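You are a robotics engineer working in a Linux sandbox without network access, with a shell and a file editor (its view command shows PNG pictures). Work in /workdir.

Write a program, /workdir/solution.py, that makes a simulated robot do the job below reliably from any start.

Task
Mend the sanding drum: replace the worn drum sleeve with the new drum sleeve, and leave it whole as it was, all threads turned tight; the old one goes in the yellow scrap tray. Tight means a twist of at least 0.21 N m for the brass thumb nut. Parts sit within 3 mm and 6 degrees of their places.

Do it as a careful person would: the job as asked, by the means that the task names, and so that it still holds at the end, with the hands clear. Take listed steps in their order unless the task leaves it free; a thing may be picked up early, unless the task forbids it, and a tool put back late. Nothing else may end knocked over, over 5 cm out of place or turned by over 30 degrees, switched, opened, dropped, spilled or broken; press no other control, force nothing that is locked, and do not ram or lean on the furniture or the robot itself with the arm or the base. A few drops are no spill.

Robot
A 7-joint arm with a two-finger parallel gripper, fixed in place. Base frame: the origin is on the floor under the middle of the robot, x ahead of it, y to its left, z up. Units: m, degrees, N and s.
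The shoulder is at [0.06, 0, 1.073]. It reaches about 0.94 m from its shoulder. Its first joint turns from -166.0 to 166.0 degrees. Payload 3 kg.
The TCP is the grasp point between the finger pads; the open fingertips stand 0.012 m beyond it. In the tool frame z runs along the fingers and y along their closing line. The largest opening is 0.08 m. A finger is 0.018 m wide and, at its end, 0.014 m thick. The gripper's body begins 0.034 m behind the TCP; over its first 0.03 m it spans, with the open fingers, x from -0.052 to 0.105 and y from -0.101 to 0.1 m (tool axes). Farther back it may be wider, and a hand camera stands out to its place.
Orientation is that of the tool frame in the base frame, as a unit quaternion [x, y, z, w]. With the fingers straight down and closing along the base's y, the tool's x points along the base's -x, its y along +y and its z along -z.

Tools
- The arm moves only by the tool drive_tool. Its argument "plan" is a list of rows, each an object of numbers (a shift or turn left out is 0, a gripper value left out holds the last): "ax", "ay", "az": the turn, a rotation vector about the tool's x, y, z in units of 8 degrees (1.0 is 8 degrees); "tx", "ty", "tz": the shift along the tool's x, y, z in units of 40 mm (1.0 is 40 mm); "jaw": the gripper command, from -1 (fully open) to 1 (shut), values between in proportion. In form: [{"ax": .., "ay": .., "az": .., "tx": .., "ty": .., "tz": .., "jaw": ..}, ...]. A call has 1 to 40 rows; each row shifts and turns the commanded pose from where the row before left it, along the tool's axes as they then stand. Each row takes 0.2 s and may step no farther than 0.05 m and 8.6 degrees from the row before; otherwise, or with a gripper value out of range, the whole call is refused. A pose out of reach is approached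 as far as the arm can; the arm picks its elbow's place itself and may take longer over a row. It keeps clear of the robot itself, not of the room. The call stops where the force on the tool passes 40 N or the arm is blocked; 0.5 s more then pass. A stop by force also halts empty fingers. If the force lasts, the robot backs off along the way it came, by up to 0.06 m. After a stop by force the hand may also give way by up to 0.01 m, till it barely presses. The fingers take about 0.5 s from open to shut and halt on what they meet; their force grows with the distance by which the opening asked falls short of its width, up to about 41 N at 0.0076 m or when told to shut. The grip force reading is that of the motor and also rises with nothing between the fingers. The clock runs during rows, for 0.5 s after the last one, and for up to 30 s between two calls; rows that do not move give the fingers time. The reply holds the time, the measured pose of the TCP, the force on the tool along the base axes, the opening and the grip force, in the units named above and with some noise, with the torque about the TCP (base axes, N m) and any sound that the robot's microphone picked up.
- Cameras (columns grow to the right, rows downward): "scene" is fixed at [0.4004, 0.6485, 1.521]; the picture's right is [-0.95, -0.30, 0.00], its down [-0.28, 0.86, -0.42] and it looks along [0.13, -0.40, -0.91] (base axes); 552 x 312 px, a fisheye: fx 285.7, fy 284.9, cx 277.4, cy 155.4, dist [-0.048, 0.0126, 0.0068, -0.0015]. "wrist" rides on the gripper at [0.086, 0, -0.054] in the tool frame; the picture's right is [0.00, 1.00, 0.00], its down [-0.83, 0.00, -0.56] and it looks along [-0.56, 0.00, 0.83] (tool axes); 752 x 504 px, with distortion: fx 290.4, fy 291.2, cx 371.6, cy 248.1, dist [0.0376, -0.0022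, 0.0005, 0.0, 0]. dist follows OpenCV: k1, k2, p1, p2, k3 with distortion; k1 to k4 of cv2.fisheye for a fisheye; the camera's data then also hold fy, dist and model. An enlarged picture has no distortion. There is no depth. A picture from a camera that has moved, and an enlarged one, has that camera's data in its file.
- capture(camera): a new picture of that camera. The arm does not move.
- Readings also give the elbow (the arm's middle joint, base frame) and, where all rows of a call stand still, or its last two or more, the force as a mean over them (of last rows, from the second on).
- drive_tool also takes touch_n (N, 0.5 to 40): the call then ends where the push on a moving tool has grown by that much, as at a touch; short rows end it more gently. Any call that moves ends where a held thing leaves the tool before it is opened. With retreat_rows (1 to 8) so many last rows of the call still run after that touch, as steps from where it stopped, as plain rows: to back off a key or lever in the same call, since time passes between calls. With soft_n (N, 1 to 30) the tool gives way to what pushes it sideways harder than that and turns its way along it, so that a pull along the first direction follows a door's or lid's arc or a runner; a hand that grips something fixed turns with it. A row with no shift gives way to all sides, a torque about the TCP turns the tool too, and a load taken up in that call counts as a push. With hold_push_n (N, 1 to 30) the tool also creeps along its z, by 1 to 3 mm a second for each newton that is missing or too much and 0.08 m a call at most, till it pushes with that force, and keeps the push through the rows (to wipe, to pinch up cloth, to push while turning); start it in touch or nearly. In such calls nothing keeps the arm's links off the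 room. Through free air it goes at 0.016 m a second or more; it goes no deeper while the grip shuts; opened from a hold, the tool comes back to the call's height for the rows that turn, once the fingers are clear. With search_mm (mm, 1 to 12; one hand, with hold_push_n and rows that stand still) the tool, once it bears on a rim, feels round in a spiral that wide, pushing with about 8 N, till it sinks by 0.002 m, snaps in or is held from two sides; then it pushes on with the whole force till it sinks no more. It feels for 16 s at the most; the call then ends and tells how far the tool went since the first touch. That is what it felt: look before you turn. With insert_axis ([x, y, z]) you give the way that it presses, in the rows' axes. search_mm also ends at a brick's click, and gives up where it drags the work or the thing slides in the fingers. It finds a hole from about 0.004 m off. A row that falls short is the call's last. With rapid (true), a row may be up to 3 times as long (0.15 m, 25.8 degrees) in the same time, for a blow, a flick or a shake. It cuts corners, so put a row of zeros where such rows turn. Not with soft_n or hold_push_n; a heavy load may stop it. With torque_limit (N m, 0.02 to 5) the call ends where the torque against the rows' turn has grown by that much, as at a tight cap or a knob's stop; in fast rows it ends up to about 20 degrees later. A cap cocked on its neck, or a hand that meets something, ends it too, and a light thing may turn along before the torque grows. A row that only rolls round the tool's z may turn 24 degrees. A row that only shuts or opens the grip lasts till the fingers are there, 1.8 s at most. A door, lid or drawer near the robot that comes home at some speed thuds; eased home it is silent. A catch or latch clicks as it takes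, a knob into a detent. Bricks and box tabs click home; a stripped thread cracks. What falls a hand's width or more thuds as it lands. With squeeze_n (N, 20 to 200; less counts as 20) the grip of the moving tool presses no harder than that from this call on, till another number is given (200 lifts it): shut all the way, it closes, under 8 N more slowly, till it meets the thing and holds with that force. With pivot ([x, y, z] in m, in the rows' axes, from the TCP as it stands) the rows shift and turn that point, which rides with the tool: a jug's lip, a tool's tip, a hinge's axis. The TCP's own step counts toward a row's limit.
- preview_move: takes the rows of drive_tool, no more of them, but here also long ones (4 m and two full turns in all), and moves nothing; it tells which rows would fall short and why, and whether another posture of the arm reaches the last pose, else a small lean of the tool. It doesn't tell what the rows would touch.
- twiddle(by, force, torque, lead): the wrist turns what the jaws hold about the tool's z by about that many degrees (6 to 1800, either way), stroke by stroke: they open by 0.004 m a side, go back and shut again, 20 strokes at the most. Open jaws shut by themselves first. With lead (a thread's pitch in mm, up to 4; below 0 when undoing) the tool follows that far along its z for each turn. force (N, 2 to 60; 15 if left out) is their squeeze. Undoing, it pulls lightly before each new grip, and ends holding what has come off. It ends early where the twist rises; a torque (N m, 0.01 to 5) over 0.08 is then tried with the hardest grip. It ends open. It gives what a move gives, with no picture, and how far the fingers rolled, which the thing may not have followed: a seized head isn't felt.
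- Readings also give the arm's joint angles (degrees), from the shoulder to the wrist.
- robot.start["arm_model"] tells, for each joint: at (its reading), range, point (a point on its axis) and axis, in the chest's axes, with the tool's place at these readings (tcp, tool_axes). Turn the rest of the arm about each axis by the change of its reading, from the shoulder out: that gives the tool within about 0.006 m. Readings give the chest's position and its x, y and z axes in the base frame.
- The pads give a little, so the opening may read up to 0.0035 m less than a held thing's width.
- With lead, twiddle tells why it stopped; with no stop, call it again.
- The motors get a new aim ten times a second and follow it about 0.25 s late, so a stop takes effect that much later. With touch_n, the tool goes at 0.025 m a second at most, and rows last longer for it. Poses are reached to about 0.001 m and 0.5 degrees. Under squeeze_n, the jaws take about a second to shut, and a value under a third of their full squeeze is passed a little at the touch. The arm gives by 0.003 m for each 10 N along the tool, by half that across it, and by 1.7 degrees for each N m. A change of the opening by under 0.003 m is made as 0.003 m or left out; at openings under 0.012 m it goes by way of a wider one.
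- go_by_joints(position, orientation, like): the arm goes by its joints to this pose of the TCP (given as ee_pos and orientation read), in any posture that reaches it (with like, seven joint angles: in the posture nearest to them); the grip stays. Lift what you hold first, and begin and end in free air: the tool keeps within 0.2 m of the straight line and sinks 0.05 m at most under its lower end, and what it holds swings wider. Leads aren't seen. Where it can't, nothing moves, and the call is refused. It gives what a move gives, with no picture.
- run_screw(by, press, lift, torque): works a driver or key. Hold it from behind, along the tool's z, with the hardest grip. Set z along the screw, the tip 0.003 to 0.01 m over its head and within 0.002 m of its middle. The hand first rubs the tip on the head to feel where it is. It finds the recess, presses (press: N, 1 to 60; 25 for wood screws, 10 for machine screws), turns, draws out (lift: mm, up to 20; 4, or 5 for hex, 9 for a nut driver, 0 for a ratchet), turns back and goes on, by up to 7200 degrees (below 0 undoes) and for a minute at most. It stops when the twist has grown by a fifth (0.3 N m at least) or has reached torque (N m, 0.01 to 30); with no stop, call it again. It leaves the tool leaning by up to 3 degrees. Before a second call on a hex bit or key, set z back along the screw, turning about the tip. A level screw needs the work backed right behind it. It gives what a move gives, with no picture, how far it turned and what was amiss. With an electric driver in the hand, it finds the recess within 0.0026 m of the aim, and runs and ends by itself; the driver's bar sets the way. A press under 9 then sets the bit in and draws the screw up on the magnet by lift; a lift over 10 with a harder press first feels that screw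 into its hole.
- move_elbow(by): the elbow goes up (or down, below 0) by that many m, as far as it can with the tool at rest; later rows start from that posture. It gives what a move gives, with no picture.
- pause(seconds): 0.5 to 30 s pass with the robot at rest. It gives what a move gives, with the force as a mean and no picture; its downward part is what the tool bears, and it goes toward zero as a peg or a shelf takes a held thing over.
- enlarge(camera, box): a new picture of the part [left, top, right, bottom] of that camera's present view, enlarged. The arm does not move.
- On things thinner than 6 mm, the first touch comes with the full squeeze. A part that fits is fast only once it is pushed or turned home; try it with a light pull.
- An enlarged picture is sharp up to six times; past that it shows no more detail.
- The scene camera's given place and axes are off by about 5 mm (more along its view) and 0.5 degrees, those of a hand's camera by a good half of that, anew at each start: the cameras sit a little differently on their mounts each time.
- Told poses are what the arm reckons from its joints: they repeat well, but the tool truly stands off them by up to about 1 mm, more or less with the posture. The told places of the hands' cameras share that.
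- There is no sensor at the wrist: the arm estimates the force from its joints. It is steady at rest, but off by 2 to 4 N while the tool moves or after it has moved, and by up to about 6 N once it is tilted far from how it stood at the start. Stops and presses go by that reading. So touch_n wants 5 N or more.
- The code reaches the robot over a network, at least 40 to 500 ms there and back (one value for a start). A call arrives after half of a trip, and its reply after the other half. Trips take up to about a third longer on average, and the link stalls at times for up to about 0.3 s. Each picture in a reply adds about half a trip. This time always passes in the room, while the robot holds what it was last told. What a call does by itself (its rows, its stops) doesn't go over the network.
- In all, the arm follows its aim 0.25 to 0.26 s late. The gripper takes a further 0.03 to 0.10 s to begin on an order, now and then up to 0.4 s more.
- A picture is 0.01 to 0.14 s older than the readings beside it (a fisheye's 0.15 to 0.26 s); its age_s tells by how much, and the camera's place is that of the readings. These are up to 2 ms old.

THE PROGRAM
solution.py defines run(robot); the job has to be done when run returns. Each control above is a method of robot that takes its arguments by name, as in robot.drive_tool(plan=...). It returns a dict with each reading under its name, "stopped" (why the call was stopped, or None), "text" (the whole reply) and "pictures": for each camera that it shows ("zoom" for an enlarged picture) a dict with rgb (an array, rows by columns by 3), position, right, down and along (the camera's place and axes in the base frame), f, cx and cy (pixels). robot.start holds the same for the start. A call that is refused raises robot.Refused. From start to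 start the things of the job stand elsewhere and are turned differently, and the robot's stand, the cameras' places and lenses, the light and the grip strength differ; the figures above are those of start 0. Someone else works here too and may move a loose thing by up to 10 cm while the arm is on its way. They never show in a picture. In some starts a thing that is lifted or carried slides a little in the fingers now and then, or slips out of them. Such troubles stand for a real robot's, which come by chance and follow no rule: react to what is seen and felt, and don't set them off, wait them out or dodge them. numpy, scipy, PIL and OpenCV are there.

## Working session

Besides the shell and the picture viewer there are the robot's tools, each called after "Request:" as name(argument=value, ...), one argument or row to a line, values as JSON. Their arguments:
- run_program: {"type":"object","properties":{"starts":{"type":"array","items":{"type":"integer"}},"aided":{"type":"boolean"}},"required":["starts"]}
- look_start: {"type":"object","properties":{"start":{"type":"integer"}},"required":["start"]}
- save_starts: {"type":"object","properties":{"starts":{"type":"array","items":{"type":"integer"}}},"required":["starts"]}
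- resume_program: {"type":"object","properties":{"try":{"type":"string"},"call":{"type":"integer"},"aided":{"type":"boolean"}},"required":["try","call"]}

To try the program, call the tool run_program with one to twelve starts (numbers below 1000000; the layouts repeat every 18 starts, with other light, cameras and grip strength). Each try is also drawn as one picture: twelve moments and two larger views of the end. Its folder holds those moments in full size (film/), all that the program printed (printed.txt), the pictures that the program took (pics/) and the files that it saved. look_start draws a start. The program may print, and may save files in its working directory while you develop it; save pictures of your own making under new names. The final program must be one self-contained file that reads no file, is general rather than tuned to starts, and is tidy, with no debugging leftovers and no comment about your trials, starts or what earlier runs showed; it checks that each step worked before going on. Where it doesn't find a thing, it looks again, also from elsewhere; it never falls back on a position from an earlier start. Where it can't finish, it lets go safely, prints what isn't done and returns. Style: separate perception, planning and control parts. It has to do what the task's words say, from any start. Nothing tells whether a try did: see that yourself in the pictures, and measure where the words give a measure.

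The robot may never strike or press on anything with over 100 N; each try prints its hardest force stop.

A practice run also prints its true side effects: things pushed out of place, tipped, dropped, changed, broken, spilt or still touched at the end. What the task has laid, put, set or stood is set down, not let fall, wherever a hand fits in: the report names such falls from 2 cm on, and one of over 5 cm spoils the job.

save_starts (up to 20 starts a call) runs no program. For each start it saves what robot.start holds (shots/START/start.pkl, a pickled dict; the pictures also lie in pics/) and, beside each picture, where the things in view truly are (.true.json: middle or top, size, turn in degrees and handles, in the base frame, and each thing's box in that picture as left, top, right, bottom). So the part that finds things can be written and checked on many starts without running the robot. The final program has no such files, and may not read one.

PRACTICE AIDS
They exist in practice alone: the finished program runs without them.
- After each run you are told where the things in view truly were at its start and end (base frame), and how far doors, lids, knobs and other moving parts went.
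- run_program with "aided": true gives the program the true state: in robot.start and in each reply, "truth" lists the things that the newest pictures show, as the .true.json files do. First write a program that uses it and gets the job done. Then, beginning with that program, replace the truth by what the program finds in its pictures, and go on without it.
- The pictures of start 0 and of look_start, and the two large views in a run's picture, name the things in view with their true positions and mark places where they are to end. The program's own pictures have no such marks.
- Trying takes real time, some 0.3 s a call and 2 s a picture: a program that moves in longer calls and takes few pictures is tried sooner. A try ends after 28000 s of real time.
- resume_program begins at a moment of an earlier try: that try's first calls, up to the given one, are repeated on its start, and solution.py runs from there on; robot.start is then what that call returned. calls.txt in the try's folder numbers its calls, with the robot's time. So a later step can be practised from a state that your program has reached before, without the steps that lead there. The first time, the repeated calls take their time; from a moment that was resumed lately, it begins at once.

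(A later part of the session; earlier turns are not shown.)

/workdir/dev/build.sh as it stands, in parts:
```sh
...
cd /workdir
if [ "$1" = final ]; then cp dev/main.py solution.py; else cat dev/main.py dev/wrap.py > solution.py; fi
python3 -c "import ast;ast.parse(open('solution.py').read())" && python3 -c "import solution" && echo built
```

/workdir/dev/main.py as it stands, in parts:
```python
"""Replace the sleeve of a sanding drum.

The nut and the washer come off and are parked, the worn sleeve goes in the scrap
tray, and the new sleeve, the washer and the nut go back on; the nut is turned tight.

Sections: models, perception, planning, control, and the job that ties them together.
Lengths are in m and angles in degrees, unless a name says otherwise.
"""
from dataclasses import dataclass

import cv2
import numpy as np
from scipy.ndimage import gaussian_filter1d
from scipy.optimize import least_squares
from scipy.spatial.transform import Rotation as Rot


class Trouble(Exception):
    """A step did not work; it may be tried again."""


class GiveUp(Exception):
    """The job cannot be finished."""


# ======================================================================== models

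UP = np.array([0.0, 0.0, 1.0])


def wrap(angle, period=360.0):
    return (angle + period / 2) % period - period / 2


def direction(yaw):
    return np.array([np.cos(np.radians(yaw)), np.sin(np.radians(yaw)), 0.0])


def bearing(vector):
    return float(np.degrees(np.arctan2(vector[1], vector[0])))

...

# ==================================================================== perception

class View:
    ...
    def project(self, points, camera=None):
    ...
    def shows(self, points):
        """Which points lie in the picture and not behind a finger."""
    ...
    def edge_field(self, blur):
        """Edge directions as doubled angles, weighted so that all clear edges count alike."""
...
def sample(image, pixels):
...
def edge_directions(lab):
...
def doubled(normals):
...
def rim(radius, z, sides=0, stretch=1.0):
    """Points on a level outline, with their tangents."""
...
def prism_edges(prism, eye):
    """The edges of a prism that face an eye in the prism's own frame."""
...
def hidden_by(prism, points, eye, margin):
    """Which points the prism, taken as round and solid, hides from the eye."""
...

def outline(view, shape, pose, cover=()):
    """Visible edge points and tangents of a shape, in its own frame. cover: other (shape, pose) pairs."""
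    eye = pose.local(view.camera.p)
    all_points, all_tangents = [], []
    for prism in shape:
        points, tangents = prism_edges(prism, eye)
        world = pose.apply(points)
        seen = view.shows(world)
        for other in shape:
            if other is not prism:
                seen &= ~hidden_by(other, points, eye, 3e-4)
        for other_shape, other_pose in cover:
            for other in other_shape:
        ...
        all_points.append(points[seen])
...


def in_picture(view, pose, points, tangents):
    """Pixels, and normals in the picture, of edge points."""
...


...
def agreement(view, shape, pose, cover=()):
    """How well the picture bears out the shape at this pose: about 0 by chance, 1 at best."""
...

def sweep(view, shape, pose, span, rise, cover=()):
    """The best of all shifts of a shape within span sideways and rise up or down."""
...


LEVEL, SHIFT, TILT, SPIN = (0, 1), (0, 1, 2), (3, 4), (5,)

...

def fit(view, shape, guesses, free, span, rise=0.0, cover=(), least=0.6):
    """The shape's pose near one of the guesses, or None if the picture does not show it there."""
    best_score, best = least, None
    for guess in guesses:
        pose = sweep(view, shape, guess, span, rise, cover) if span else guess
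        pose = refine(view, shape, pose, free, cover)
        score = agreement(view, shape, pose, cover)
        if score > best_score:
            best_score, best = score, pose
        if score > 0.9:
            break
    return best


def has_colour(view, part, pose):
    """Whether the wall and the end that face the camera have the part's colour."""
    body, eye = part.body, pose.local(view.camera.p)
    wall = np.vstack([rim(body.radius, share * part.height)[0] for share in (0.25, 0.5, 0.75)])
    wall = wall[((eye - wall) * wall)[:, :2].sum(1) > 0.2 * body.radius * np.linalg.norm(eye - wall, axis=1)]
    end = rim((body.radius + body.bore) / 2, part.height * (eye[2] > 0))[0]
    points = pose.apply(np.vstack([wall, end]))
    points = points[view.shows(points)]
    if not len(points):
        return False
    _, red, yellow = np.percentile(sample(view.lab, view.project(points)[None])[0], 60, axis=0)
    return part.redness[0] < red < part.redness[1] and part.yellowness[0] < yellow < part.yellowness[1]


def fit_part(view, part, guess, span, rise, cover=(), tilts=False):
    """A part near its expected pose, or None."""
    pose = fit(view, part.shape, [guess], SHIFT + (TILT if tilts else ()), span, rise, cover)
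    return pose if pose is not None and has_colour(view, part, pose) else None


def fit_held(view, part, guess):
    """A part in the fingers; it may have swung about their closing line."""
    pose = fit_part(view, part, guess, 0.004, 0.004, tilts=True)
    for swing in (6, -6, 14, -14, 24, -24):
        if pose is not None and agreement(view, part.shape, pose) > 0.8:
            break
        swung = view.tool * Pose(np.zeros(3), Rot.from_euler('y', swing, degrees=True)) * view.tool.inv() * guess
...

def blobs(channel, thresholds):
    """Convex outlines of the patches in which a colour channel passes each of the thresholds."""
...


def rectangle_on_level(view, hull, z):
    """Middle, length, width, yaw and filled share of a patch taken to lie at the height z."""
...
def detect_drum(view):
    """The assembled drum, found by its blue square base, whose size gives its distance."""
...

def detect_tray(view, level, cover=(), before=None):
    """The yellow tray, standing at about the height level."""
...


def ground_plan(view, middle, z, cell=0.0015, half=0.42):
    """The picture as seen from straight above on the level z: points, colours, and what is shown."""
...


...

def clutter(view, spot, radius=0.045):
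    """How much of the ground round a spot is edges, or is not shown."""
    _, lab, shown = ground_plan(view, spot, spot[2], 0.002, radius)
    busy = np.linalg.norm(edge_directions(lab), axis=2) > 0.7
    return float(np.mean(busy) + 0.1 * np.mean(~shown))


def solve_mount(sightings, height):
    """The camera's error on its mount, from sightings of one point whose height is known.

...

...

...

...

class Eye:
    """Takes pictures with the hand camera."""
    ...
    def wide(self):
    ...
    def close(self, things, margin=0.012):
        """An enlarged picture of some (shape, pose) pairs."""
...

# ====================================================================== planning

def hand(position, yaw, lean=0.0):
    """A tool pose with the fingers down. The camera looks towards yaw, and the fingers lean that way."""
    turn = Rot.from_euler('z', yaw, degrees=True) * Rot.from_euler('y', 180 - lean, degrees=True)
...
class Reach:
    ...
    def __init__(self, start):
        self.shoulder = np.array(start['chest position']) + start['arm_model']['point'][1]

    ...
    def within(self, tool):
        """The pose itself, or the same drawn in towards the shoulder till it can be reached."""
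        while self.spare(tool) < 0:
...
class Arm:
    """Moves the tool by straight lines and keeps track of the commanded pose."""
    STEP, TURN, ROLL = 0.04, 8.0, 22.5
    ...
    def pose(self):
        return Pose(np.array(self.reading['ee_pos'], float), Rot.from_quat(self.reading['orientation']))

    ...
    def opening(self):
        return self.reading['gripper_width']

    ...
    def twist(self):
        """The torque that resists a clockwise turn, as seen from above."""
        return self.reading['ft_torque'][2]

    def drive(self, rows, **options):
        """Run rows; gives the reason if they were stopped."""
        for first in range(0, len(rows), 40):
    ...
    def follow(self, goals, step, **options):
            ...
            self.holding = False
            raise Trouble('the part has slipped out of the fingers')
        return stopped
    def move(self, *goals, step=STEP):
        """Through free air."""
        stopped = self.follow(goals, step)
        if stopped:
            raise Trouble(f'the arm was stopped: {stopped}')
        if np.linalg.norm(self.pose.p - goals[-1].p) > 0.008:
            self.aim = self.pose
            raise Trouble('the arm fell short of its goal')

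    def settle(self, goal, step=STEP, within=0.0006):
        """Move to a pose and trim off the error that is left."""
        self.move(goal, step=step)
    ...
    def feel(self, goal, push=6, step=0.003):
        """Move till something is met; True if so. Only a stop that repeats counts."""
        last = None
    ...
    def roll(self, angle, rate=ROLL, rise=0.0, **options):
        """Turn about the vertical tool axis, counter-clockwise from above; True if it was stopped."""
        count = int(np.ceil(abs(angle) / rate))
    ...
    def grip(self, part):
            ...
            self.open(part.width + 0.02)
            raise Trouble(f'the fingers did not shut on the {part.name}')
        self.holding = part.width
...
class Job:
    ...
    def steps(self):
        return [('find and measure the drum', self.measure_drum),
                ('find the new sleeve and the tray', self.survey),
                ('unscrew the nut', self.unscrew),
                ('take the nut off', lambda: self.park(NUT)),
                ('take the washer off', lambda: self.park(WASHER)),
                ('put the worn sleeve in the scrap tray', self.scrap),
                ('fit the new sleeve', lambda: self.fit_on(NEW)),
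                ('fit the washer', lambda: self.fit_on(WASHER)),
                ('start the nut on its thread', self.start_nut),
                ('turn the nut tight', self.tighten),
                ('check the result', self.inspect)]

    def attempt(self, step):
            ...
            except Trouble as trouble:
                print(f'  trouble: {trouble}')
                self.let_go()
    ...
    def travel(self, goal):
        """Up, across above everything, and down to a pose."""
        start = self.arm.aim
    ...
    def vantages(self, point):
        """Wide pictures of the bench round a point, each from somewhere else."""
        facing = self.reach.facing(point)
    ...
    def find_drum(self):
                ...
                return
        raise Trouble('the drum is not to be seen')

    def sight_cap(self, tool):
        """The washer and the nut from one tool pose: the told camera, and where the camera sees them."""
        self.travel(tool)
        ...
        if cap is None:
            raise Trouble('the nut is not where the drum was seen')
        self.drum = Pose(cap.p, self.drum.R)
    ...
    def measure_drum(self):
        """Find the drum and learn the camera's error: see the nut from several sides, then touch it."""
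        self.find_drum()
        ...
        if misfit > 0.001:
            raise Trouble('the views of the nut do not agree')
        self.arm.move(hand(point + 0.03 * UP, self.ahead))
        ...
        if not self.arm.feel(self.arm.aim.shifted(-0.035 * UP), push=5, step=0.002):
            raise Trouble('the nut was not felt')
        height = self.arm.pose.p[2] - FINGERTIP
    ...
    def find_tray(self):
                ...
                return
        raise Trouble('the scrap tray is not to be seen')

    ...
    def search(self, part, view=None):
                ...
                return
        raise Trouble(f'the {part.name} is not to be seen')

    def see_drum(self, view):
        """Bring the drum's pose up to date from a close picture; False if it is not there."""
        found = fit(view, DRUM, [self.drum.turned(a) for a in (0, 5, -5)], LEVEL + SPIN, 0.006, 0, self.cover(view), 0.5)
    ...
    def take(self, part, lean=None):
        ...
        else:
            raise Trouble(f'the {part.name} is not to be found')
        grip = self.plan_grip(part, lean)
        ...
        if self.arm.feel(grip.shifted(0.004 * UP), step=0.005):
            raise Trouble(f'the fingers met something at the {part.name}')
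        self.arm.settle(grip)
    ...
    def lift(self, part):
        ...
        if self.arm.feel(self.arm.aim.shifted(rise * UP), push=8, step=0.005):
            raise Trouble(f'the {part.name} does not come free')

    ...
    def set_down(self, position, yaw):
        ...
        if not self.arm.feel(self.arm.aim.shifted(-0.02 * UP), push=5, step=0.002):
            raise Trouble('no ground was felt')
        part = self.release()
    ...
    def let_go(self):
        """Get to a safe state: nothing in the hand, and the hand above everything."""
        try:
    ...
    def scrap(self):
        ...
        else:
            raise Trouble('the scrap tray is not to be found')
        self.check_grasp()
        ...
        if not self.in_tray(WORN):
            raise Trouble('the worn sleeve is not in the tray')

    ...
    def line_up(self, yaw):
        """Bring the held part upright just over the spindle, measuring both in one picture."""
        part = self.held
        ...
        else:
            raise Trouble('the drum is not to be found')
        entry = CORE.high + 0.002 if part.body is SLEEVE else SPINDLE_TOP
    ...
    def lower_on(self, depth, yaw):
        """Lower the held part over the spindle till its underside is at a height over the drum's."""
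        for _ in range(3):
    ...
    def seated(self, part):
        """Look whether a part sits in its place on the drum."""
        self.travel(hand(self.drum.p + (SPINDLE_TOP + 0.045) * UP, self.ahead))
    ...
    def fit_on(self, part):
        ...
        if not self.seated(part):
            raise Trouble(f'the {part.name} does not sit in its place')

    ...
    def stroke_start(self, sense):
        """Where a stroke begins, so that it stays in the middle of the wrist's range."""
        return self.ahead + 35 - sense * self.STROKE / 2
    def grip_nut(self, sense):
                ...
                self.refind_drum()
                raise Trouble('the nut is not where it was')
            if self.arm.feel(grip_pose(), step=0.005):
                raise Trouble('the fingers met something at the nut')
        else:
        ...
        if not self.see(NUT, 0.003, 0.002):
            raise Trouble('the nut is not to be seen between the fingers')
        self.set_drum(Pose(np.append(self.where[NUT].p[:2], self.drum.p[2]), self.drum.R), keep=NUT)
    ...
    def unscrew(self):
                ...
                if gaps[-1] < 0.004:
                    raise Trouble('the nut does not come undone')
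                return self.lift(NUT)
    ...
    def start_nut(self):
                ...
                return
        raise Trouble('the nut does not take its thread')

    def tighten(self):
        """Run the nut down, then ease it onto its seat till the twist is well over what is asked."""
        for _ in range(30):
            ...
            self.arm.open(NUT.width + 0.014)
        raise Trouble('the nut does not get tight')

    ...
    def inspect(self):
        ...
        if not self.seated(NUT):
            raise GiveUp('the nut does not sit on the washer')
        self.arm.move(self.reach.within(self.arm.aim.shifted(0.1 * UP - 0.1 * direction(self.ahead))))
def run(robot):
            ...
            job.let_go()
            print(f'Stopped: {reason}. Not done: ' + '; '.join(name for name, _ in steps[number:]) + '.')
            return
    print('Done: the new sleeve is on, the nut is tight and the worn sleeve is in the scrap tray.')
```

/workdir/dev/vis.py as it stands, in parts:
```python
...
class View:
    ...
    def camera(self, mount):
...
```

```bash
cd /workdir; python3 - <<'EOF'
s=open('dev/main.py').read()
def between(a,b): return s[s.index(a):s.index(b)]

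head='''"""Replace the sleeve of a sanding drum.

The nut and the washer come off and are parked, the worn sleeve goes in the scrap
tray, and the new sleeve, the washer and the nut go back on; the nut is turned tight.

Sections: models, perception, planning, control, and the skills and the job built on them.
Lengths are in m, angles in degrees, forces in N and torques in N m.
"""
from dataclasses import dataclass, replace
from itertools import chain

import cv2
import numpy as np
from scipy.ndimage import gaussian_filter1d
from scipy.optimize import least_squares
from scipy.spatial.transform import Rotation as Rot


class Trouble(Exception):
    """A step did not work; it may be tried again."""


# ======================================================================== models

UP = np.array([0.0, 0.0, 1.0])


def wrap(angle, period=360.0):
    return (angle + period / 2) % period - period / 2


def direction(yaw):
    return np.array([np.cos(np.radians(yaw)), np.sin(np.radians(yaw)), 0.0])


def bearing(vector):
    return float(np.degrees(np.arctan2(vector[1], vector[0])))


def angle_between(a, b):
    return float(np.degrees(np.arctan2(np.linalg.norm(np.cross(a, b)), a @ b)))


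def apart(a, b):
    """Horizontal distance of two points."""
    return float(np.linalg.norm(a[:2] - b[:2]))


@dataclass(frozen=True)
class Pose:
    p: np.ndarray
    R: Rot

    def __mul__(self, other):
        return Pose(self.apply(other.p), self.R * other.R)

    def inv(self):
        return Pose(-self.R.inv().apply(self.p), self.R.inv())

    def apply(self, points):
        return points @ self.R.as_matrix().T + self.p

    def local(self, points):
        return (points - self.p) @ self.R.as_matrix()

    def shifted(self, shift):
        return Pose(self.p + shift, self.R)

    def at_height(self, z):
        return self.shifted((z - self.p[2]) * UP)

    def turned(self, angle):
        """Turned on the spot about the vertical."""
        return Pose(self.p, Rot.from_euler('z', angle, degrees=True) * self.R)

    def swung(self, turn, about):
        """Turned by a rotation about a point, both in the base frame."""
        return Pose(about + turn.apply(self.p - about), turn * self.R)

    def nudged(self, change):
        """Changed by a shift and a rotation vector (radians) about the pose's own axes."""
        return Pose(self.p + change[:3], self.R * Rot.from_rotvec(change[3:]))

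    @property
    def axis(self):
        return self.R.apply(UP)

    @property
    def yaw(self):
        return bearing(self.R.apply([0.0, 1.0, 0.0])) - 90.0

    @property
    def tilt(self):
        return angle_between(self.axis, UP)


def upright(position, yaw=0.0):
    return Pose(np.array(position, float), Rot.from_euler('z', yaw, degrees=True))


def shortest_turn(start, goal):
    return Rot.align_vectors([goal], [start])[0]


@dataclass(frozen=True)
class Prism:
    """A round, many-sided or rectangular section of a thing, along the thing's z."""
    radius: float          # to the flats, if it has any
    low: float
    high: float
    bore: float = 0.0
    sides: int = 0         # 0 is round
    stretch: float = 1.0   # length along x over width along y
    foot: bool = True      # whether its lower edge shows

    def raised(self, by):
        return replace(self, low=self.low + by, high=self.high + by)


@dataclass(frozen=True)
class Part:
    """A loose part; its origin is the middle of its underside."""
    name: str
    shape: tuple           # prisms, its main body first
    seat: float            # height of its place on the drum, over the drum's underside
    hold: float            # height of the TCP over its underside when it is gripped
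    squeeze: float
    leans: tuple           # how far the hand may lean either way while it stands the part on the bench
    redness: tuple = (-99, 99)
    yellowness: tuple = (-99, 99)
    give: float = 0.0      # how far its wall yields to a finger

    @property
    def body(self):
        return self.shape[0]

    @property
    def height(self):
        return self.body.high

    @property
    def width(self):
        return 2 * self.body.radius

    @property
    def tall(self):
        return self.height > self.width

    @property
    def reversible(self):
        return len(self.shape) == 1

    @property
    def squeezed_shape(self):
        """Its shape with fingers pressing along its y."""
        body = self.body
        oval = (body.radius + self.give) / (body.radius - self.give)
        return (replace(body, radius=body.radius - self.give, bore=body.bore - self.give, stretch=oval),) + self.shape[1:]

    def middle(self, pose):
        return pose.apply(self.height / 2 * UP)

    def lowest(self, pose):
        upward = abs(pose.axis[2])
        return self.middle(pose)[2] - self.height / 2 * upward - self.body.radius * np.sqrt(max(1 - upward ** 2, 0))

    def highest(self, pose):
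        return 2 * self.middle(pose)[2] - self.lowest(pose)

    def flipped(self, pose):
        return pose * Pose(self.height * UP, Rot.from_euler('y', 180, degrees=True))

    def resting(self, spot, turn):
        """Its pose when it is turned so and rests on the ground at a spot."""
        pose = Pose(np.zeros(3), turn)
        return pose.shifted(spot - np.append(self.middle(pose)[:2], self.lowest(pose)))

    def stood_up(self, pose):
        return pose.swung(shortest_turn(pose.axis, UP), self.middle(pose))


HARD, GENTLE = 200, 20
NUT_HEAD = Prism(0.01593, 0.0032, 0.016, bore=0.00525, sides=12)
NUT_COLLAR = Prism(0.0115, 0.0, 0.0032, bore=0.00525)
SLEEVE = Prism(0.0271, 0.0, 0.074, bore=0.0251)
NUT = Part('nut', (NUT_HEAD, NUT_COLLAR), 0.115, 0.0145, HARD, (-50, 32), yellowness=(18, 99))
WASHER = Part('washer', (Prism(0.02742, 0.0, 0.009, bore=0.0055),), 0.106, 0.0135, HARD, (-50, 32), redness=(-12, 12))
WORN = Part('worn sleeve', (SLEEVE,), 0.031, 0.069, GENTLE, (-50, 50), redness=(-12, 13))
NEW = Part('new sleeve', (SLEEVE,), 0.031, 0.069, GENTLE, (-50, 50), redness=(13, 99), give=0.0003)

BASE = Prism(0.060, 0.0, 0.016, sides=4, foot=False)
FLANGE = Prism(0.0275, 0.027, 0.031, foot=False)
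CORE = Prism(0.0245, 0.031, 0.1035)
SPINDLE = Prism(0.0048, 0.1055, 0.1275)
DRUM = (BASE, FLANGE, CORE, SPINDLE)
CAP = (WASHER.body.raised(WASHER.seat), replace(NUT_HEAD.raised(NUT.seat), foot=False))
WHOLE_DRUM = (BASE, SLEEVE.raised(WORN.seat)) + CAP
SPINDLE_TOP = 0.129
THREAD_START = 0.124       # where the nut rests before it has taken the thread
PITCH = 0.0015

TRAY = Prism(0.060, 0.0, 0.035, sides=4, stretch=1.25, foot=False)
TRAY_FLOOR = 0.004
BENCH = Prism(2.0, -0.05, 0.0, sides=4)
BOARD = Prism(0.10, 0.0, 0.017, sides=4, stretch=3.1)
LEAFLET = (Prism(0.20, 0.0, 0.08, sides=4, stretch=2), Prism(0.12, 0.0, 0.20, sides=4, stretch=3))
LEAFLET_BEHIND = 0.37      # from the middle of the board to that of the room which the leaflet takes up

FINGERTIP = 0.012          # beyond the TCP
FINGER_HALF = 0.009
WIDE_OPEN = 0.08


class Scene:
    """What is known of where things are."""

    def __init__(self):
        self.drum = None
        self.board = None      # on the bench, its y pointing away from the robot
        self.tray = None
        self.where = {}        # poses of the parts that are neither held nor lost
        self.last_seen = {}
        self.held = None
        self.grasp = None      # the held part's pose in the tool frame

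    def over_drum(self, height):
        return self.drum.p + height * UP

    def seat(self, part):
        return self.drum.shifted(part.seat * UP)

    def on_spindle(self, part):
        pose = self.where.get(part)
        return pose is not None and apart(part.middle(pose), self.drum.p) < 0.008 and pose.tilt < 20

    def in_tray(self, part):
        if part not in self.where:
            return False
        middle = self.tray.local(part.middle(self.where[part]))
        return bool((np.abs(middle) < [TRAY.radius * TRAY.stretch - 0.02, TRAY.radius - 0.02, 0.048]).all())

    def things(self, but=None):
        """(shape, pose) of the parts that stand about or sit on the drum."""
        return [(part.shape, pose) for part, pose in self.where.items() if part is not but]

    def obstacles(self, but=None):
        leaflet = self.board * upright([0, LEAFLET_BEHIND, 0])
        fixed = [(DRUM, self.drum), ((BENCH, BOARD), self.board), (LEAFLET, leaflet)]
        return self.things(but) + fixed + ([((TRAY,), self.tray)] if self.tray else [])

    def cover(self, view, but=None):
        """What may hide something in a picture: the other parts, and, if it is a part, the drum."""
        in_hand = [(self.held.shape, view.tool * self.grasp)] if self.held else []
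        return self.things(but) + in_hand + ([((CORE,), self.drum)] if but else [])

    def places(self, part):
        """Spots where a loose part might rest: on the drum, the board and the bench."""
        spots = [self.over_drum(z) for z in np.arange(part.seat, SPINDLE_TOP + 0.01, 0.018)]
        for x in np.arange(-0.45, 0.451, 0.05):
            for y in np.arange(-0.45, 0.201, 0.05):
                on_board = abs(x) < BOARD.radius * BOARD.stretch and abs(y) < BOARD.radius + 0.001
                spots.append(self.board.apply(np.array([x, y, BOARD.high * on_board])))
        return np.array(spots)

    def plausible(self, part, pose):
        """Whether something would bear the part at this pose, and nothing else is there."""
        middle, lowest = part.middle(pose), part.lowest(pose) - self.drum.p[2]
        off_axis = apart(middle, self.drum.p)
        if off_axis < 0.03:
            return part.seat - 0.005 < lowest < SPINDLE_TOP + 0.005
        taken = any(np.linalg.norm(other.middle(p) - middle) < 0.02 for other, p in self.where.items())
        return not taken and -BOARD.high - 0.008 < lowest < 0.01 + BASE.high * (off_axis < 0.1)

    def move_drum(self, pose, keep=None):
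        """Note a new pose of the drum, and move the parts on it along."""
        for part in [part for part in self.where if self.on_spindle(part) and part is not keep]:
            self.where[part] = pose * self.drum.inv() * self.where[part]
        self.drum = pose

    def lose(self, part):
        if part in self.where:
            self.last_seen[part] = self.where.pop(part).p


'''
perc=between('# ==================================================================== perception','def sweep(view')
sweep='''def sweep(view, shape, pose, span, rise=0.0, cover=()):
    """The best of all shifts of a shape within span sideways and rise up or down, and its score."""
    points, tangents = outline(view, shape, pose, cover)
    if len(points) < 30:
        return pose, 0.0
    pick = np.linspace(0, len(points) - 1, min(len(points), 100)).astype(int)
    px, normals = in_picture(view, pose, points[pick], tangents[pick])
    world = pose.apply(points[pick])
    ray = world.mean(0) - view.camera.p
    pixel = np.linalg.norm(ray) / view.f[0]
    step = max(2.5 * pixel, span / 20)
    size = np.linalg.norm(px - px.mean(0), axis=1).mean()
    levels = int(np.ceil(rise * size * pixel / (step * max(abs(ray[2]), 0.02))))
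    side = np.arange(-np.ceil(span / step), np.ceil(span / step) + 1) * step
    grid = np.stack(np.meshgrid(side, side, [0.0]), -1).reshape(-1, 3)
    field, wanted = view.edge_field(0.6 * step / pixel), doubled(normals) / len(pick)
    best_score, best_shift = -np.inf, None
    for dz in np.linspace(-rise, rise, 2 * levels + 1):
        shifts = grid + ray * dz / min(ray[2], -0.02)
        scores = (sample(field, view.project(world + shifts[:, None])) * wanted).sum((1, 2))
        if scores.max() > best_score:
            best_score, best_shift = scores.max(), shifts[scores.argmax()]
    return pose.shifted(best_shift), best_score


'''
refine=between('LEVEL, SHIFT, TILT, SPIN','def fit(view')
fits='''def fit(view, shape, guesses, free, span, rise=0.0, cover=(), least=0.6):
    """The shape's pose near one of the guesses, or None if the picture does not show it there."""
    best_score, best = least, None
    for guess in guesses:
        pose = refine(view, shape, sweep(view, shape, guess, span, rise, cover)[0], free, cover)
        score = agreement(view, shape, pose, cover)
        if score > best_score:
            best_score, best = score, pose
        if score > 0.88:
            break
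    return best


def has_colour(view, part, pose, cover=()):
    """Whether the wall and the end that face the camera have the part's colour."""
    body, eye = part.body, pose.local(view.camera.p)
    wall = np.vstack([rim(body.radius, z)[0] for z in np.linspace(body.low, body.high, 5)[1:-1]])
    wall = wall[((eye - wall) * wall)[:, :2].sum(1) > 0.2 * body.radius * np.linalg.norm(eye - wall, axis=1)]
    end = rim((body.radius + body.bore) / 2, part.height * (eye[2] > 0))[0]
    points = pose.apply(np.vstack([wall, end]))
    points = points[in_sight(view, points, cover)]
    if not len(points):
        return False
    _, red, yellow = np.percentile(sample(view.lab, view.project(points)[None])[0], 60, axis=0)
    return part.redness[0] < red < part.redness[1] and part.yellowness[0] < yellow < part.yellowness[1]


def fit_part(view, part, guess, span, rise, cover=(), tips=None, held=False):
    """A part near its expected pose, or None. With tips it may be tipped, and these angles are tried too."""
    shape = part.squeezed_shape if held else part.shape
    free = SHIFT + (SPIN if part.body.sides else ()) + (() if tips is None else TILT)
    guesses = [guess] + ([guess.nudged(np.radians([0, 0, 0, 0, 0, 15]))] if part.body.sides else [])
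    for tip in tips or ():
        for axis in np.vstack([np.eye(3)[:2], -np.eye(3)[:2]]):
            guesses.append(guess.swung(Rot.from_rotvec(guess.R.apply(axis) * tip, degrees=True), part.middle(guess)))
    pose = fit(view, shape, guesses, free, span, rise, cover)
    return pose if pose is not None and has_colour(view, part, pose, cover) else None


def recognise(views, part, guess, covers):
    """The pose of a part that lies anyhow near a guess, if close pictures from two sides agree on it."""
    best_score, best = 0.0, None
    for way_up in [guess] if part.reversible else [guess, part.flipped(guess)]:
        poses = [way_up]
        for view, cover in zip(views, covers):
            poses.append(poses[-1] and fit_part(view, part, poses[-1], 0.012, 0.012, cover, tips=(15, 35)))
        if poses[-1] is None:
            continue
        first, second = poses[1:]
        score = np.mean([agreement(view, part.shape, pose, cover) for view, pose, cover in zip(views, poses[1:], covers)])
        same = np.linalg.norm(part.middle(first) - part.middle(second)) < 0.005 and angle_between(first.axis, second.axis) < 10
        if same and score > best_score:
            best_score, best = score, second
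    if best is not None and part.reversible and best.tilt > 90:
        best = part.flipped(best)
    return best


def detect_part(view, part, places, cover=()):
    """Poses at which a wide picture seems to show a part: standing ones, then such on its side."""
    places = places[view.shows(places) & (np.linalg.norm(places - view.camera.p, axis=1) < 0.65)]
    yaws = np.linspace(0, 180, int(250 * max(part.width, part.height)), endpoint=False)
    for turns in ([Rot.identity()], [Rot.from_euler('yz', [90, yaw], degrees=True) for yaw in yaws]):
        swept = [sweep(view, part.shape, part.resting(place, turn), 0.027, 0, cover) for place in places for turn in turns]
        tried, found = [], []
        for guess, score in sorted(swept, key=lambda s: -s[1]):
            if len(tried) == 10 or score < 0.12:
                break
            if all(np.linalg.norm(guess.p - t) > 0.01 for t in tried) and has_colour(view, part, guess, cover):
                tried.append(guess.p)
                pose = fit_part(view, part, guess, 0.004, 0.012, cover, tips=())
                if pose is not None and all(apart(part.middle(pose), part.middle(f)) > 0.01 for f in found):
                    found.append(pose)
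        yield from sorted(found, key=lambda pose: -agreement(view, part.shape, pose, cover))


'''
detect=between('def blobs(channel','def detect_tray(')+'''def detect_base(view, before, cover=()):
    """The drum's base, anywhere on the level where it stood before."""
    guesses = []
    for hull in blobs(-view.lab[..., 2], range(20, -9, -4)):
        found = rectangle_on_level(view, hull, before.p[2] + BASE.high)
        if found is not None and 0.1 < found[2] and found[1] < 0.16:
            guesses.append(upright(found[0] - BASE.high * UP, before.yaw + wrap(found[3] - before.yaw, 90)))
    return fit(view, (BASE,), guesses + [before], LEVEL + SPIN, 0.02, 0, cover)


'''+between('def detect_tray(','def ground_plan(')+'''def clutter(view, spot, radius=0.045):
    """How much of the ground round a spot is edges, or is not shown."""
    side = np.arange(-radius, radius, 0.002)
    points = np.stack(np.meshgrid(side + spot[0], side + spot[1], [spot[2]]), -1)[:, :, 0]
    busy = np.linalg.norm(edge_directions(sample(view.lab, view.project(points))), axis=2) > 0.7
    return float(np.mean(busy) + 0.1 * np.mean(~view.shows(points)))


'''
rest=between('def solve_mount(','# ====================================================================== planning')
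old_outline=perc[perc.index('def outline(view'):perc.index('def in_picture(')]
perc=perc.replace(old_outline,'''def in_sight(view, points, cover):
    """Which points the picture shows. cover: (shape, pose) pairs of what may hide them."""
    seen = view.shows(points)
    for shape, pose in cover:
        for prism in shape:
            seen &= ~hidden_by(prism, pose.local(points), pose.local(view.camera.p), 1e-3)
    return seen


def outline(view, shape, pose, cover=()):
    """Visible edge points and tangents of a shape, in its own frame."""
    eye = pose.local(view.camera.p)
    all_points, all_tangents = [], []
    for prism in shape:
        points, tangents = prism_edges(prism, eye)
        seen = in_sight(view, pose.apply(points), cover)
        for other in shape:
            if other is not prism:
                seen &= ~hidden_by(other, points, eye, 3e-4)
        all_points.append(points[seen])
        all_tangents.append(tangents[seen])
    return np.vstack(all_points), np.vstack(all_tangents)


''')
open('dev/p1.py','w').write(head+perc+sweep+refine+fits+detect+rest)
EOF
cat > dev/p2.py <<'EOF'
# ====================================================================== planning

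def hand(position, yaw, lean=0.0):
    """A tool pose with the fingers down. The camera looks towards yaw, and the fingers lean that way."""
    turn = Rot.from_euler('z', yaw, degrees=True) * Rot.from_euler('y', 180 - lean, degrees=True)
    return Pose(np.array(position, float), turn)


def lean_of(tool):
    return float(np.degrees(np.arctan2(tool.axis @ direction(tool.yaw), -tool.axis[2])))


def opening_for(part):
    return part.width + 0.016


def hand_points(opening):
    """Points on the underside of the fingers and just under the gripper's body and the camera (tool frame)."""
    across = np.linspace(-0.052, 0.105, 17)
    under = np.interp(across, [-0.052, -0.03, 0.03, 0.105], [-0.041, -0.030, -0.030, -0.052])
    points = [(x, y, z) for x, z in zip(across, under) for y in np.linspace(-0.1, 0.1, 21)]
    for side in (-1, 1):
        for x in (-FINGER_HALF, FINGER_HALF):
            points += [(x, side * (opening / 2 + y), FINGERTIP) for y in (0.0, 0.007, 0.014)]
            points += [(x, side * (opening / 2 + 0.018 + 0.04 * k), -0.006 - 0.028 * k) for k in np.linspace(0, 1, 6)]
    return np.array(points)


def intrusion(points, obstacles, margin=0.006):
    """How deep points that come down from above get into (shape, pose) obstacles and a margin beside them."""
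    depth = 0.0
    for shape, pose in obstacles:
        local = pose.local(points)
        for prism in shape:
            if prism.sides == 4:
                beside = (np.abs(local[:, :2]) - [prism.radius * prism.stretch, prism.radius]).max(1)
            else:
                beside = np.linalg.norm(local[:, :2], axis=1) - prism.radius
            past = local[:, 2] - prism.high
            if pose.tilt > 45:
                past = np.maximum(past, prism.low - local[:, 2]) - margin
            depth += max(-np.maximum(beside - margin, past).min(), 0.0)
    return depth


class Reach:
    """What the arm can reach without being stretched straight or wrung at the wrist."""
    ARM, WRIST_OFFSET, HAND = 0.692, 0.088, 0.207
    TURNS = (-100, 190)

    def __init__(self, start):
        self.shoulder = np.array(start['chest position']) + start['arm_model']['point'][1]

    def facing(self, point):
        return bearing(point - self.shoulder)

    def turn(self, tool):
        """How far the wrist is turned from looking straight out."""
        middle = np.mean(self.TURNS)
        return wrap(tool.yaw - self.facing(tool.p) - middle) + middle

    def spare(self, tool):
        to_flange = tool.p - self.HAND * tool.axis - self.shoulder
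        along = to_flange @ tool.axis
        across = np.sqrt(max(to_flange @ to_flange - along ** 2, 0))
        return self.ARM - np.hypot(along, across - self.WRIST_OFFSET)

    def within(self, tool):
        """The pose itself, or the same drawn in towards the shoulder till it can be reached."""
        while self.spare(tool) < 0:
            tool = tool.shifted(-0.005 * direction(self.facing(tool.p)))
        return tool


class Planner:
    """Chooses hand poses and routes from what is known of the scene."""

    def __init__(self, scene, start):
        self.scene = scene
        self.reach = Reach(start)

    def safe_height(self, *tools):
        """The height of the TCP at which the hand, turned like these poses, passes over everything."""
        scene = self.scene
        hanging = [-tool.R.apply(hand_points(0))[:, 2].min() for tool in tools]
        if scene.held:
            hanging += [tool.p[2] - scene.held.lowest(tool * scene.grasp) for tool in tools]
        return scene.drum.p[2] + SPINDLE_TOP + 0.028 + max(hanging)

    def route(self, start, goal):
        """Waypoints up and across, ending straight over the goal."""
        if apart(start.p, goal.p) < 0.02 and (start.R.inv() * goal.R).magnitude() < 0.25:
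            height = max(start.p[2], goal.p[2])
            return [start.at_height(height), goal.at_height(height)]
        height = self.safe_height(start, goal)
        start, goal = start.at_height(max(height, start.p[2])), goal.at_height(max(height, goal.p[2]))
        reach = self.reach
        turn = reach.turn(goal) - reach.turn(start) + reach.facing(goal.p) - reach.facing(start.p)
        between = [hand(start.p + k * (goal.p - start.p), start.yaw + k * turn, (1 - k) * lean_of(start) + k * lean_of(goal))
                   for k in np.linspace(0, 1, int(abs(turn) / 60) + 2)[1:-1]]
        return [reach.within(pose) for pose in [start] + between + [goal]]

    def awkwardness(self, tool, points, obstacles):
        """The cost of a hand pose: out of reach, in something's way, or turned and leaning far."""
        reach = self.reach
        turn = reach.turn(tool)
        lifted = tool.at_height(self.scene.drum.p[2] + SPINDLE_TOP + 0.1)
        short = max(-reach.spare(tool), -reach.spare(lifted), 0)
        wrung = abs(turn - np.clip(turn, *reach.TURNS))
        return abs(turn) / 30 + abs(lean_of(tool)) / 5 + 2 * wrung + 2000 * (short + intrusion(tool.apply(points), obstacles))

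    def grip_on(self, part, yaw, lean):
        """The hand pose that grips a part across its axis from about yaw, and the part's pose in it."""
        pose = self.scene.where[part]
        if 6 < pose.tilt < 174:
            yaw += wrap(bearing(pose.axis) - yaw, 180)
        if part.reversible and pose.axis @ hand(pose.p, yaw, lean).axis > 0:
            pose = part.flipped(pose)
        point = pose.apply(part.hold * UP) if part.tall or pose.tilt < 45 else part.middle(pose)
        dip = FINGERTIP * np.cos(np.radians(lean)) + FINGER_HALF * abs(np.sin(np.radians(lean)))
        tool = hand(np.append(point[:2], max(point[2], part.lowest(pose) + dip + 0.0015)), yaw, lean)
        grasp = tool.inv() * pose
        if not part.body.sides:
            across = np.cross(grasp.axis, np.cross([0, 1, 0], grasp.axis))
            grasp = Pose(grasp.p, Rot.align_vectors([grasp.axis, across], [UP, [0, 1, 0]])[0])
        return tool, grasp

    def grips(self, part, least_lean=0):
        """(yaw, lean) of the ways to grip a part, the best first. Those that can stand it up are preferred."""
        scene = self.scene
        pose = scene.where[part]
        ahead = self.reach.facing(pose.p)
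        if scene.on_spindle(part) and pose.tilt < 6:
            return [(ahead + turn, least_lean) for turn in (0, 30, -30)]
        yaws = bearing(pose.axis) + np.array([0, 180]) if 6 < pose.tilt < 174 else ahead + np.arange(-90, 181, 15)
        points, obstacles = hand_points(opening_for(part)), scene.obstacles(part)

        def cost(choice):
            tool, grasp = self.grip_on(part, *choice)
            needed = upright_lean(grasp)
            wanting = max(least_lean - needed, 0) if least_lean and pose.tilt < 6 else 0
            return self.awkwardness(tool, points, obstacles) + 0.3 * abs(needed - np.clip(needed, *part.leans)) + wanting

        return sorted(((yaw, lean) for yaw in yaws for lean in range(-60, 51, 5)), key=cost)

    def carrying(self, spot, yaw, lean=None):
        """The tool pose that rests the held part at a spot: upright, or else with the hand at this lean."""
        part, grasp = self.scene.held, self.scene.grasp
        turn = hand(spot, yaw, upright_lean(grasp) if lean is None else lean).R
        if lean is None:
            turn = shortest_turn(turn.apply(grasp.axis), UP) * turn
        return part.resting(spot, turn * grasp.R) * grasp.inv()

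    def parking(self, overview):
        """(spot, yaw) of the ways to put the held part on the bench in front of the board, the best first."""
        scene = self.scene
        spots = [scene.board.apply(np.array([x, y, 0])) for y in (-0.18, -0.21, -0.24) for x in np.arange(-0.18, 0.181, 0.03)]
        points, obstacles = hand_points(opening_for(scene.held)), scene.obstacles()
        lean = resting_lean(scene.held, scene.grasp)

        def spot_cost(spot):
            crowding = sum(max(0.13 - apart(spot, pose.p), 0) for pose in scene.where.values())
            return 150 * clutter(overview, spot) + 300 * crowding + 30 * apart(spot, scene.drum.p)

        choices = []
        for cost, spot in sorted(((spot_cost(spot), spot) for spot in spots), key=lambda c: c[0])[:12]:
            for yaw in self.reach.facing(spot) + np.arange(-90, 181, 30):
                tool = self.carrying(spot + 0.003 * UP, yaw, lean)
                choices.append((cost + self.awkwardness(tool, points, obstacles), spot, yaw))
        return [choice[1:] for choice in sorted(choices, key=lambda c: c[0])]

    def drop_off(self, leans):
        """The best hand pose with which to stand the worn sleeve in the tray."""
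        point = self.scene.tray.p + (TRAY_FLOOR + WORN.hold) * UP
        points, obstacles = hand_points(opening_for(WORN)), self.scene.obstacles(WORN)
        tools = [hand(point, self.reach.facing(point) + turn, lean) for turn in range(-90, 151, 10) for lean in leans]
        return min(tools, key=lambda tool: self.awkwardness(tool, points, obstacles))

    def viewpoints(self, point):
        """Two hand poses over a point from which the drum does not hide it."""
        turn = 0.0
        if 0.03 < apart(point, self.scene.drum.p) < 0.14:
            turn = self.reach.turn(hand(point, bearing(self.scene.drum.p - point)))
        turn = np.clip(turn, self.reach.TURNS[0] + 35, self.reach.TURNS[1] - 35)
        tools = [hand(point, self.reach.facing(point) + turn + side) for side in (-35, 35)]
        return [self.reach.within(tool.at_height(self.safe_height(tool) + 0.01)) for tool in tools]


def upright_lean(grasp):
    """The lean at which the hand holds a part upright."""
    return float(np.degrees(np.arctan2(-grasp.axis[0], -grasp.axis[2])))


def resting_lean(part, grasp):
    """The lean at which to let a part go on the bench: upright if that can be, else on its side or its head."""
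    needed = upright_lean(grasp)
    topples = np.degrees(np.arctan2(part.width, part.height))
    for tilt, slack in ((0, 0.4 * topples), (90, 0.5 * (90 - topples)), (180, 180)):
        wanted = needed - np.copysign(tilt, needed)
        lean = float(np.clip(wanted, *part.leans))
        if abs(lean - wanted) < slack:
            break
    return lean


# ======================================================================= control

class Arm:
    """Moves the tool by straight lines and keeps track of the commanded pose."""
    STEP, TURN, ROLL = 0.04, 8.0, 22.5

    def __init__(self, robot):
        self.robot = robot
        self.reading = robot.start
        self.aim = self.pose
        self.holding = 0.0     # width of what is gripped

    @property
    def pose(self):
        return Pose(np.array(self.reading['ee_pos'], float), Rot.from_quat(self.reading['orientation']))

    @property
    def opening(self):
        return self.reading['gripper_width']

    @property
    def twist(self):
        """The torque that resists a clockwise turn, as seen from above."""
        return -self.reading['ft_torque'][2]

    def drive(self, rows, **options):
        """Run rows; gives the reason if they were stopped."""
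        stopped = None
        for first in range(0, len(rows), 40):
            self.reading = self.robot.drive_tool(plan=rows[first:first + 40], **options)
            stopped = self.reading['stopped']
            if stopped:
                self.aim = self.pose
                break
        if self.holding and (self.opening < self.holding - 0.006 or 'left the tool' in (stopped or '')):
            self.holding = 0.0
            raise Trouble('the part has slipped out of the fingers')
        return stopped

    @staticmethod
    def rows(start, goal, step, most_turn=TURN):
        turn = (start.R.inv() * goal.R).as_rotvec(degrees=True)
        shift = goal.p - start.p
        count = int(np.ceil(max(np.linalg.norm(shift) / step, np.linalg.norm(turn) / most_turn, 1)))
        rows = []
        for k in range(count):
            now = start.R * Rot.from_rotvec(turn * k / count, degrees=True)
            values = np.append(now.inv().apply(shift) / 0.04, turn / 8) / count
            rows.append(dict(zip(('tx', 'ty', 'tz', 'ax', 'ay', 'az'), map(float, values))))
        return rows

    def can_follow(self, goals):
        rows = [row for start, goal in zip([self.aim] + goals, goals) for row in self.rows(start, goal, 0.15, 30)]
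        return 'fall short' not in self.robot.preview_move(plan=rows[:40])['text']

    def follow(self, goals, step, **options):
        rows = [row for start, goal in zip([self.aim] + goals, goals) for row in self.rows(start, goal, step)]
        self.aim = goals[-1]
        return self.drive(rows, **options)

    def move(self, *goals, step=STEP):
        """Through free air."""
        stopped = self.follow(list(goals), step)
        if stopped:
            raise Trouble(f'the arm was stopped: {stopped}')
        if np.linalg.norm(self.pose.p - goals[-1].p) > 0.008:
            self.aim = self.pose
            raise Trouble('the arm fell short of its goal')

    def settle(self, goal, within=0.0006):
        """Move to a pose and trim off the error that is left."""
        self.move(goal)
        for _ in range(2):
            error = self.pose.p - goal.p
            turn = (goal.R.inv() * self.pose.R).as_rotvec()
            if np.linalg.norm(error * [1, 1, 0.6]) < within and np.degrees(np.linalg.norm(turn)) < 0.5:
                break
            self.aim = goal.nudged(0.5 * np.append(error, turn))
            self.move(goal)

    def feel(self, goal, push=6, step=0.005):
        """Move till something is met; True if so. Only a stop that repeats counts."""
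        last = None
        for _ in range(6):
            if not self.follow([goal], step, touch_n=push):
                return False
            if last is not None and np.linalg.norm(self.pose.p - last) < 0.001:
                break
            last = self.pose.p
        return True

    def feel_round(self, push=9):
        """Press down and circle, till the held part sinks over what it bears on."""
        down = self.aim.R.inv().apply(-UP)
        self.drive([{}] * 10, hold_push_n=push, search_mm=3, insert_axis=[float(v) for v in down])
        self.aim = self.pose

    def roll(self, angle, rate=ROLL, shift=None, **options):
        """Turn about the vertical tool axis, counter-clockwise from above; True if it was stopped."""
        count = int(np.ceil(abs(angle) / rate))
        rows = [{'az': float(-angle / count / 8)} for _ in range(count)]
        if shift is not None:
            half_way = self.aim.turned(angle * (count // 2) / count)
            rows[count // 2:count // 2] = self.rows(half_way, half_way.shifted(shift), self.STEP)
            self.aim = self.aim.shifted(shift)
        self.aim = self.aim.turned(angle)
        return bool(self.drive(rows, **options))

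    def rest(self):
        self.drive([{}, {}])

    def open(self, width=WIDE_OPEN):
        self.holding = 0.0
        if abs(self.opening - width) > 0.002:
            self.drive([{'jaw': float(max(1 - 2 * width / WIDE_OPEN, -1))}])

    def shut(self, squeeze=HARD):
        self.drive([{'jaw': 1}], squeeze_n=squeeze)

    def grip(self, part):
        self.shut(part.squeeze)
        if not -0.004 < self.opening - part.width < 0.003:
            self.open(opening_for(part))
            raise Trouble(f'the fingers did not shut on the {part.name}')
        self.holding = part.width


# ======================================================================== skills

class Skill:
    """Something the robot can do, with the means that all skills share."""

    def __init__(self, arm, eye, scene, planner):
        self.arm, self.eye, self.scene, self.planner = arm, eye, scene, planner
        self.reach = planner.reach

    @property
    def ahead(self):
        return self.reach.facing(self.scene.drum.p)

    def travel(self, goal, guarded=False):
        """Up, across above everything, and down to a pose."""
        route = self.planner.route(self.arm.aim, goal)
        step = 0.025 if self.scene.held else Arm.STEP
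        self.arm.move(*route + [goal] * (not guarded), step=step)
        if guarded and self.arm.feel(goal, push=8):
            raise Trouble('the hand met something on its way down')


class Scout(Skill):
    """Goes and looks, and keeps the scene up to date."""
    overview = None

    def look_from_above(self, point, back=0.14, height=0.29, yaw=None):
        yaw = self.reach.facing(point) if yaw is None else yaw
        self.travel(self.reach.within(hand(point - back * direction(yaw), yaw).at_height(self.scene.drum.p[2] + height)))
        return self.eye.wide()

    def vantages(self, point):
        """Wide pictures of the bench round a point, each from somewhere else."""
        facing = self.reach.facing(point)
        yield self.look_from_above(point, 0.08, 0.24)
        for turn in (60, -60):
            yield self.look_from_above(point, 0.05, 0.22, facing + turn)
        yield self.look_from_above(self.scene.drum.p, -0.02, 0.25, self.ahead + 160)
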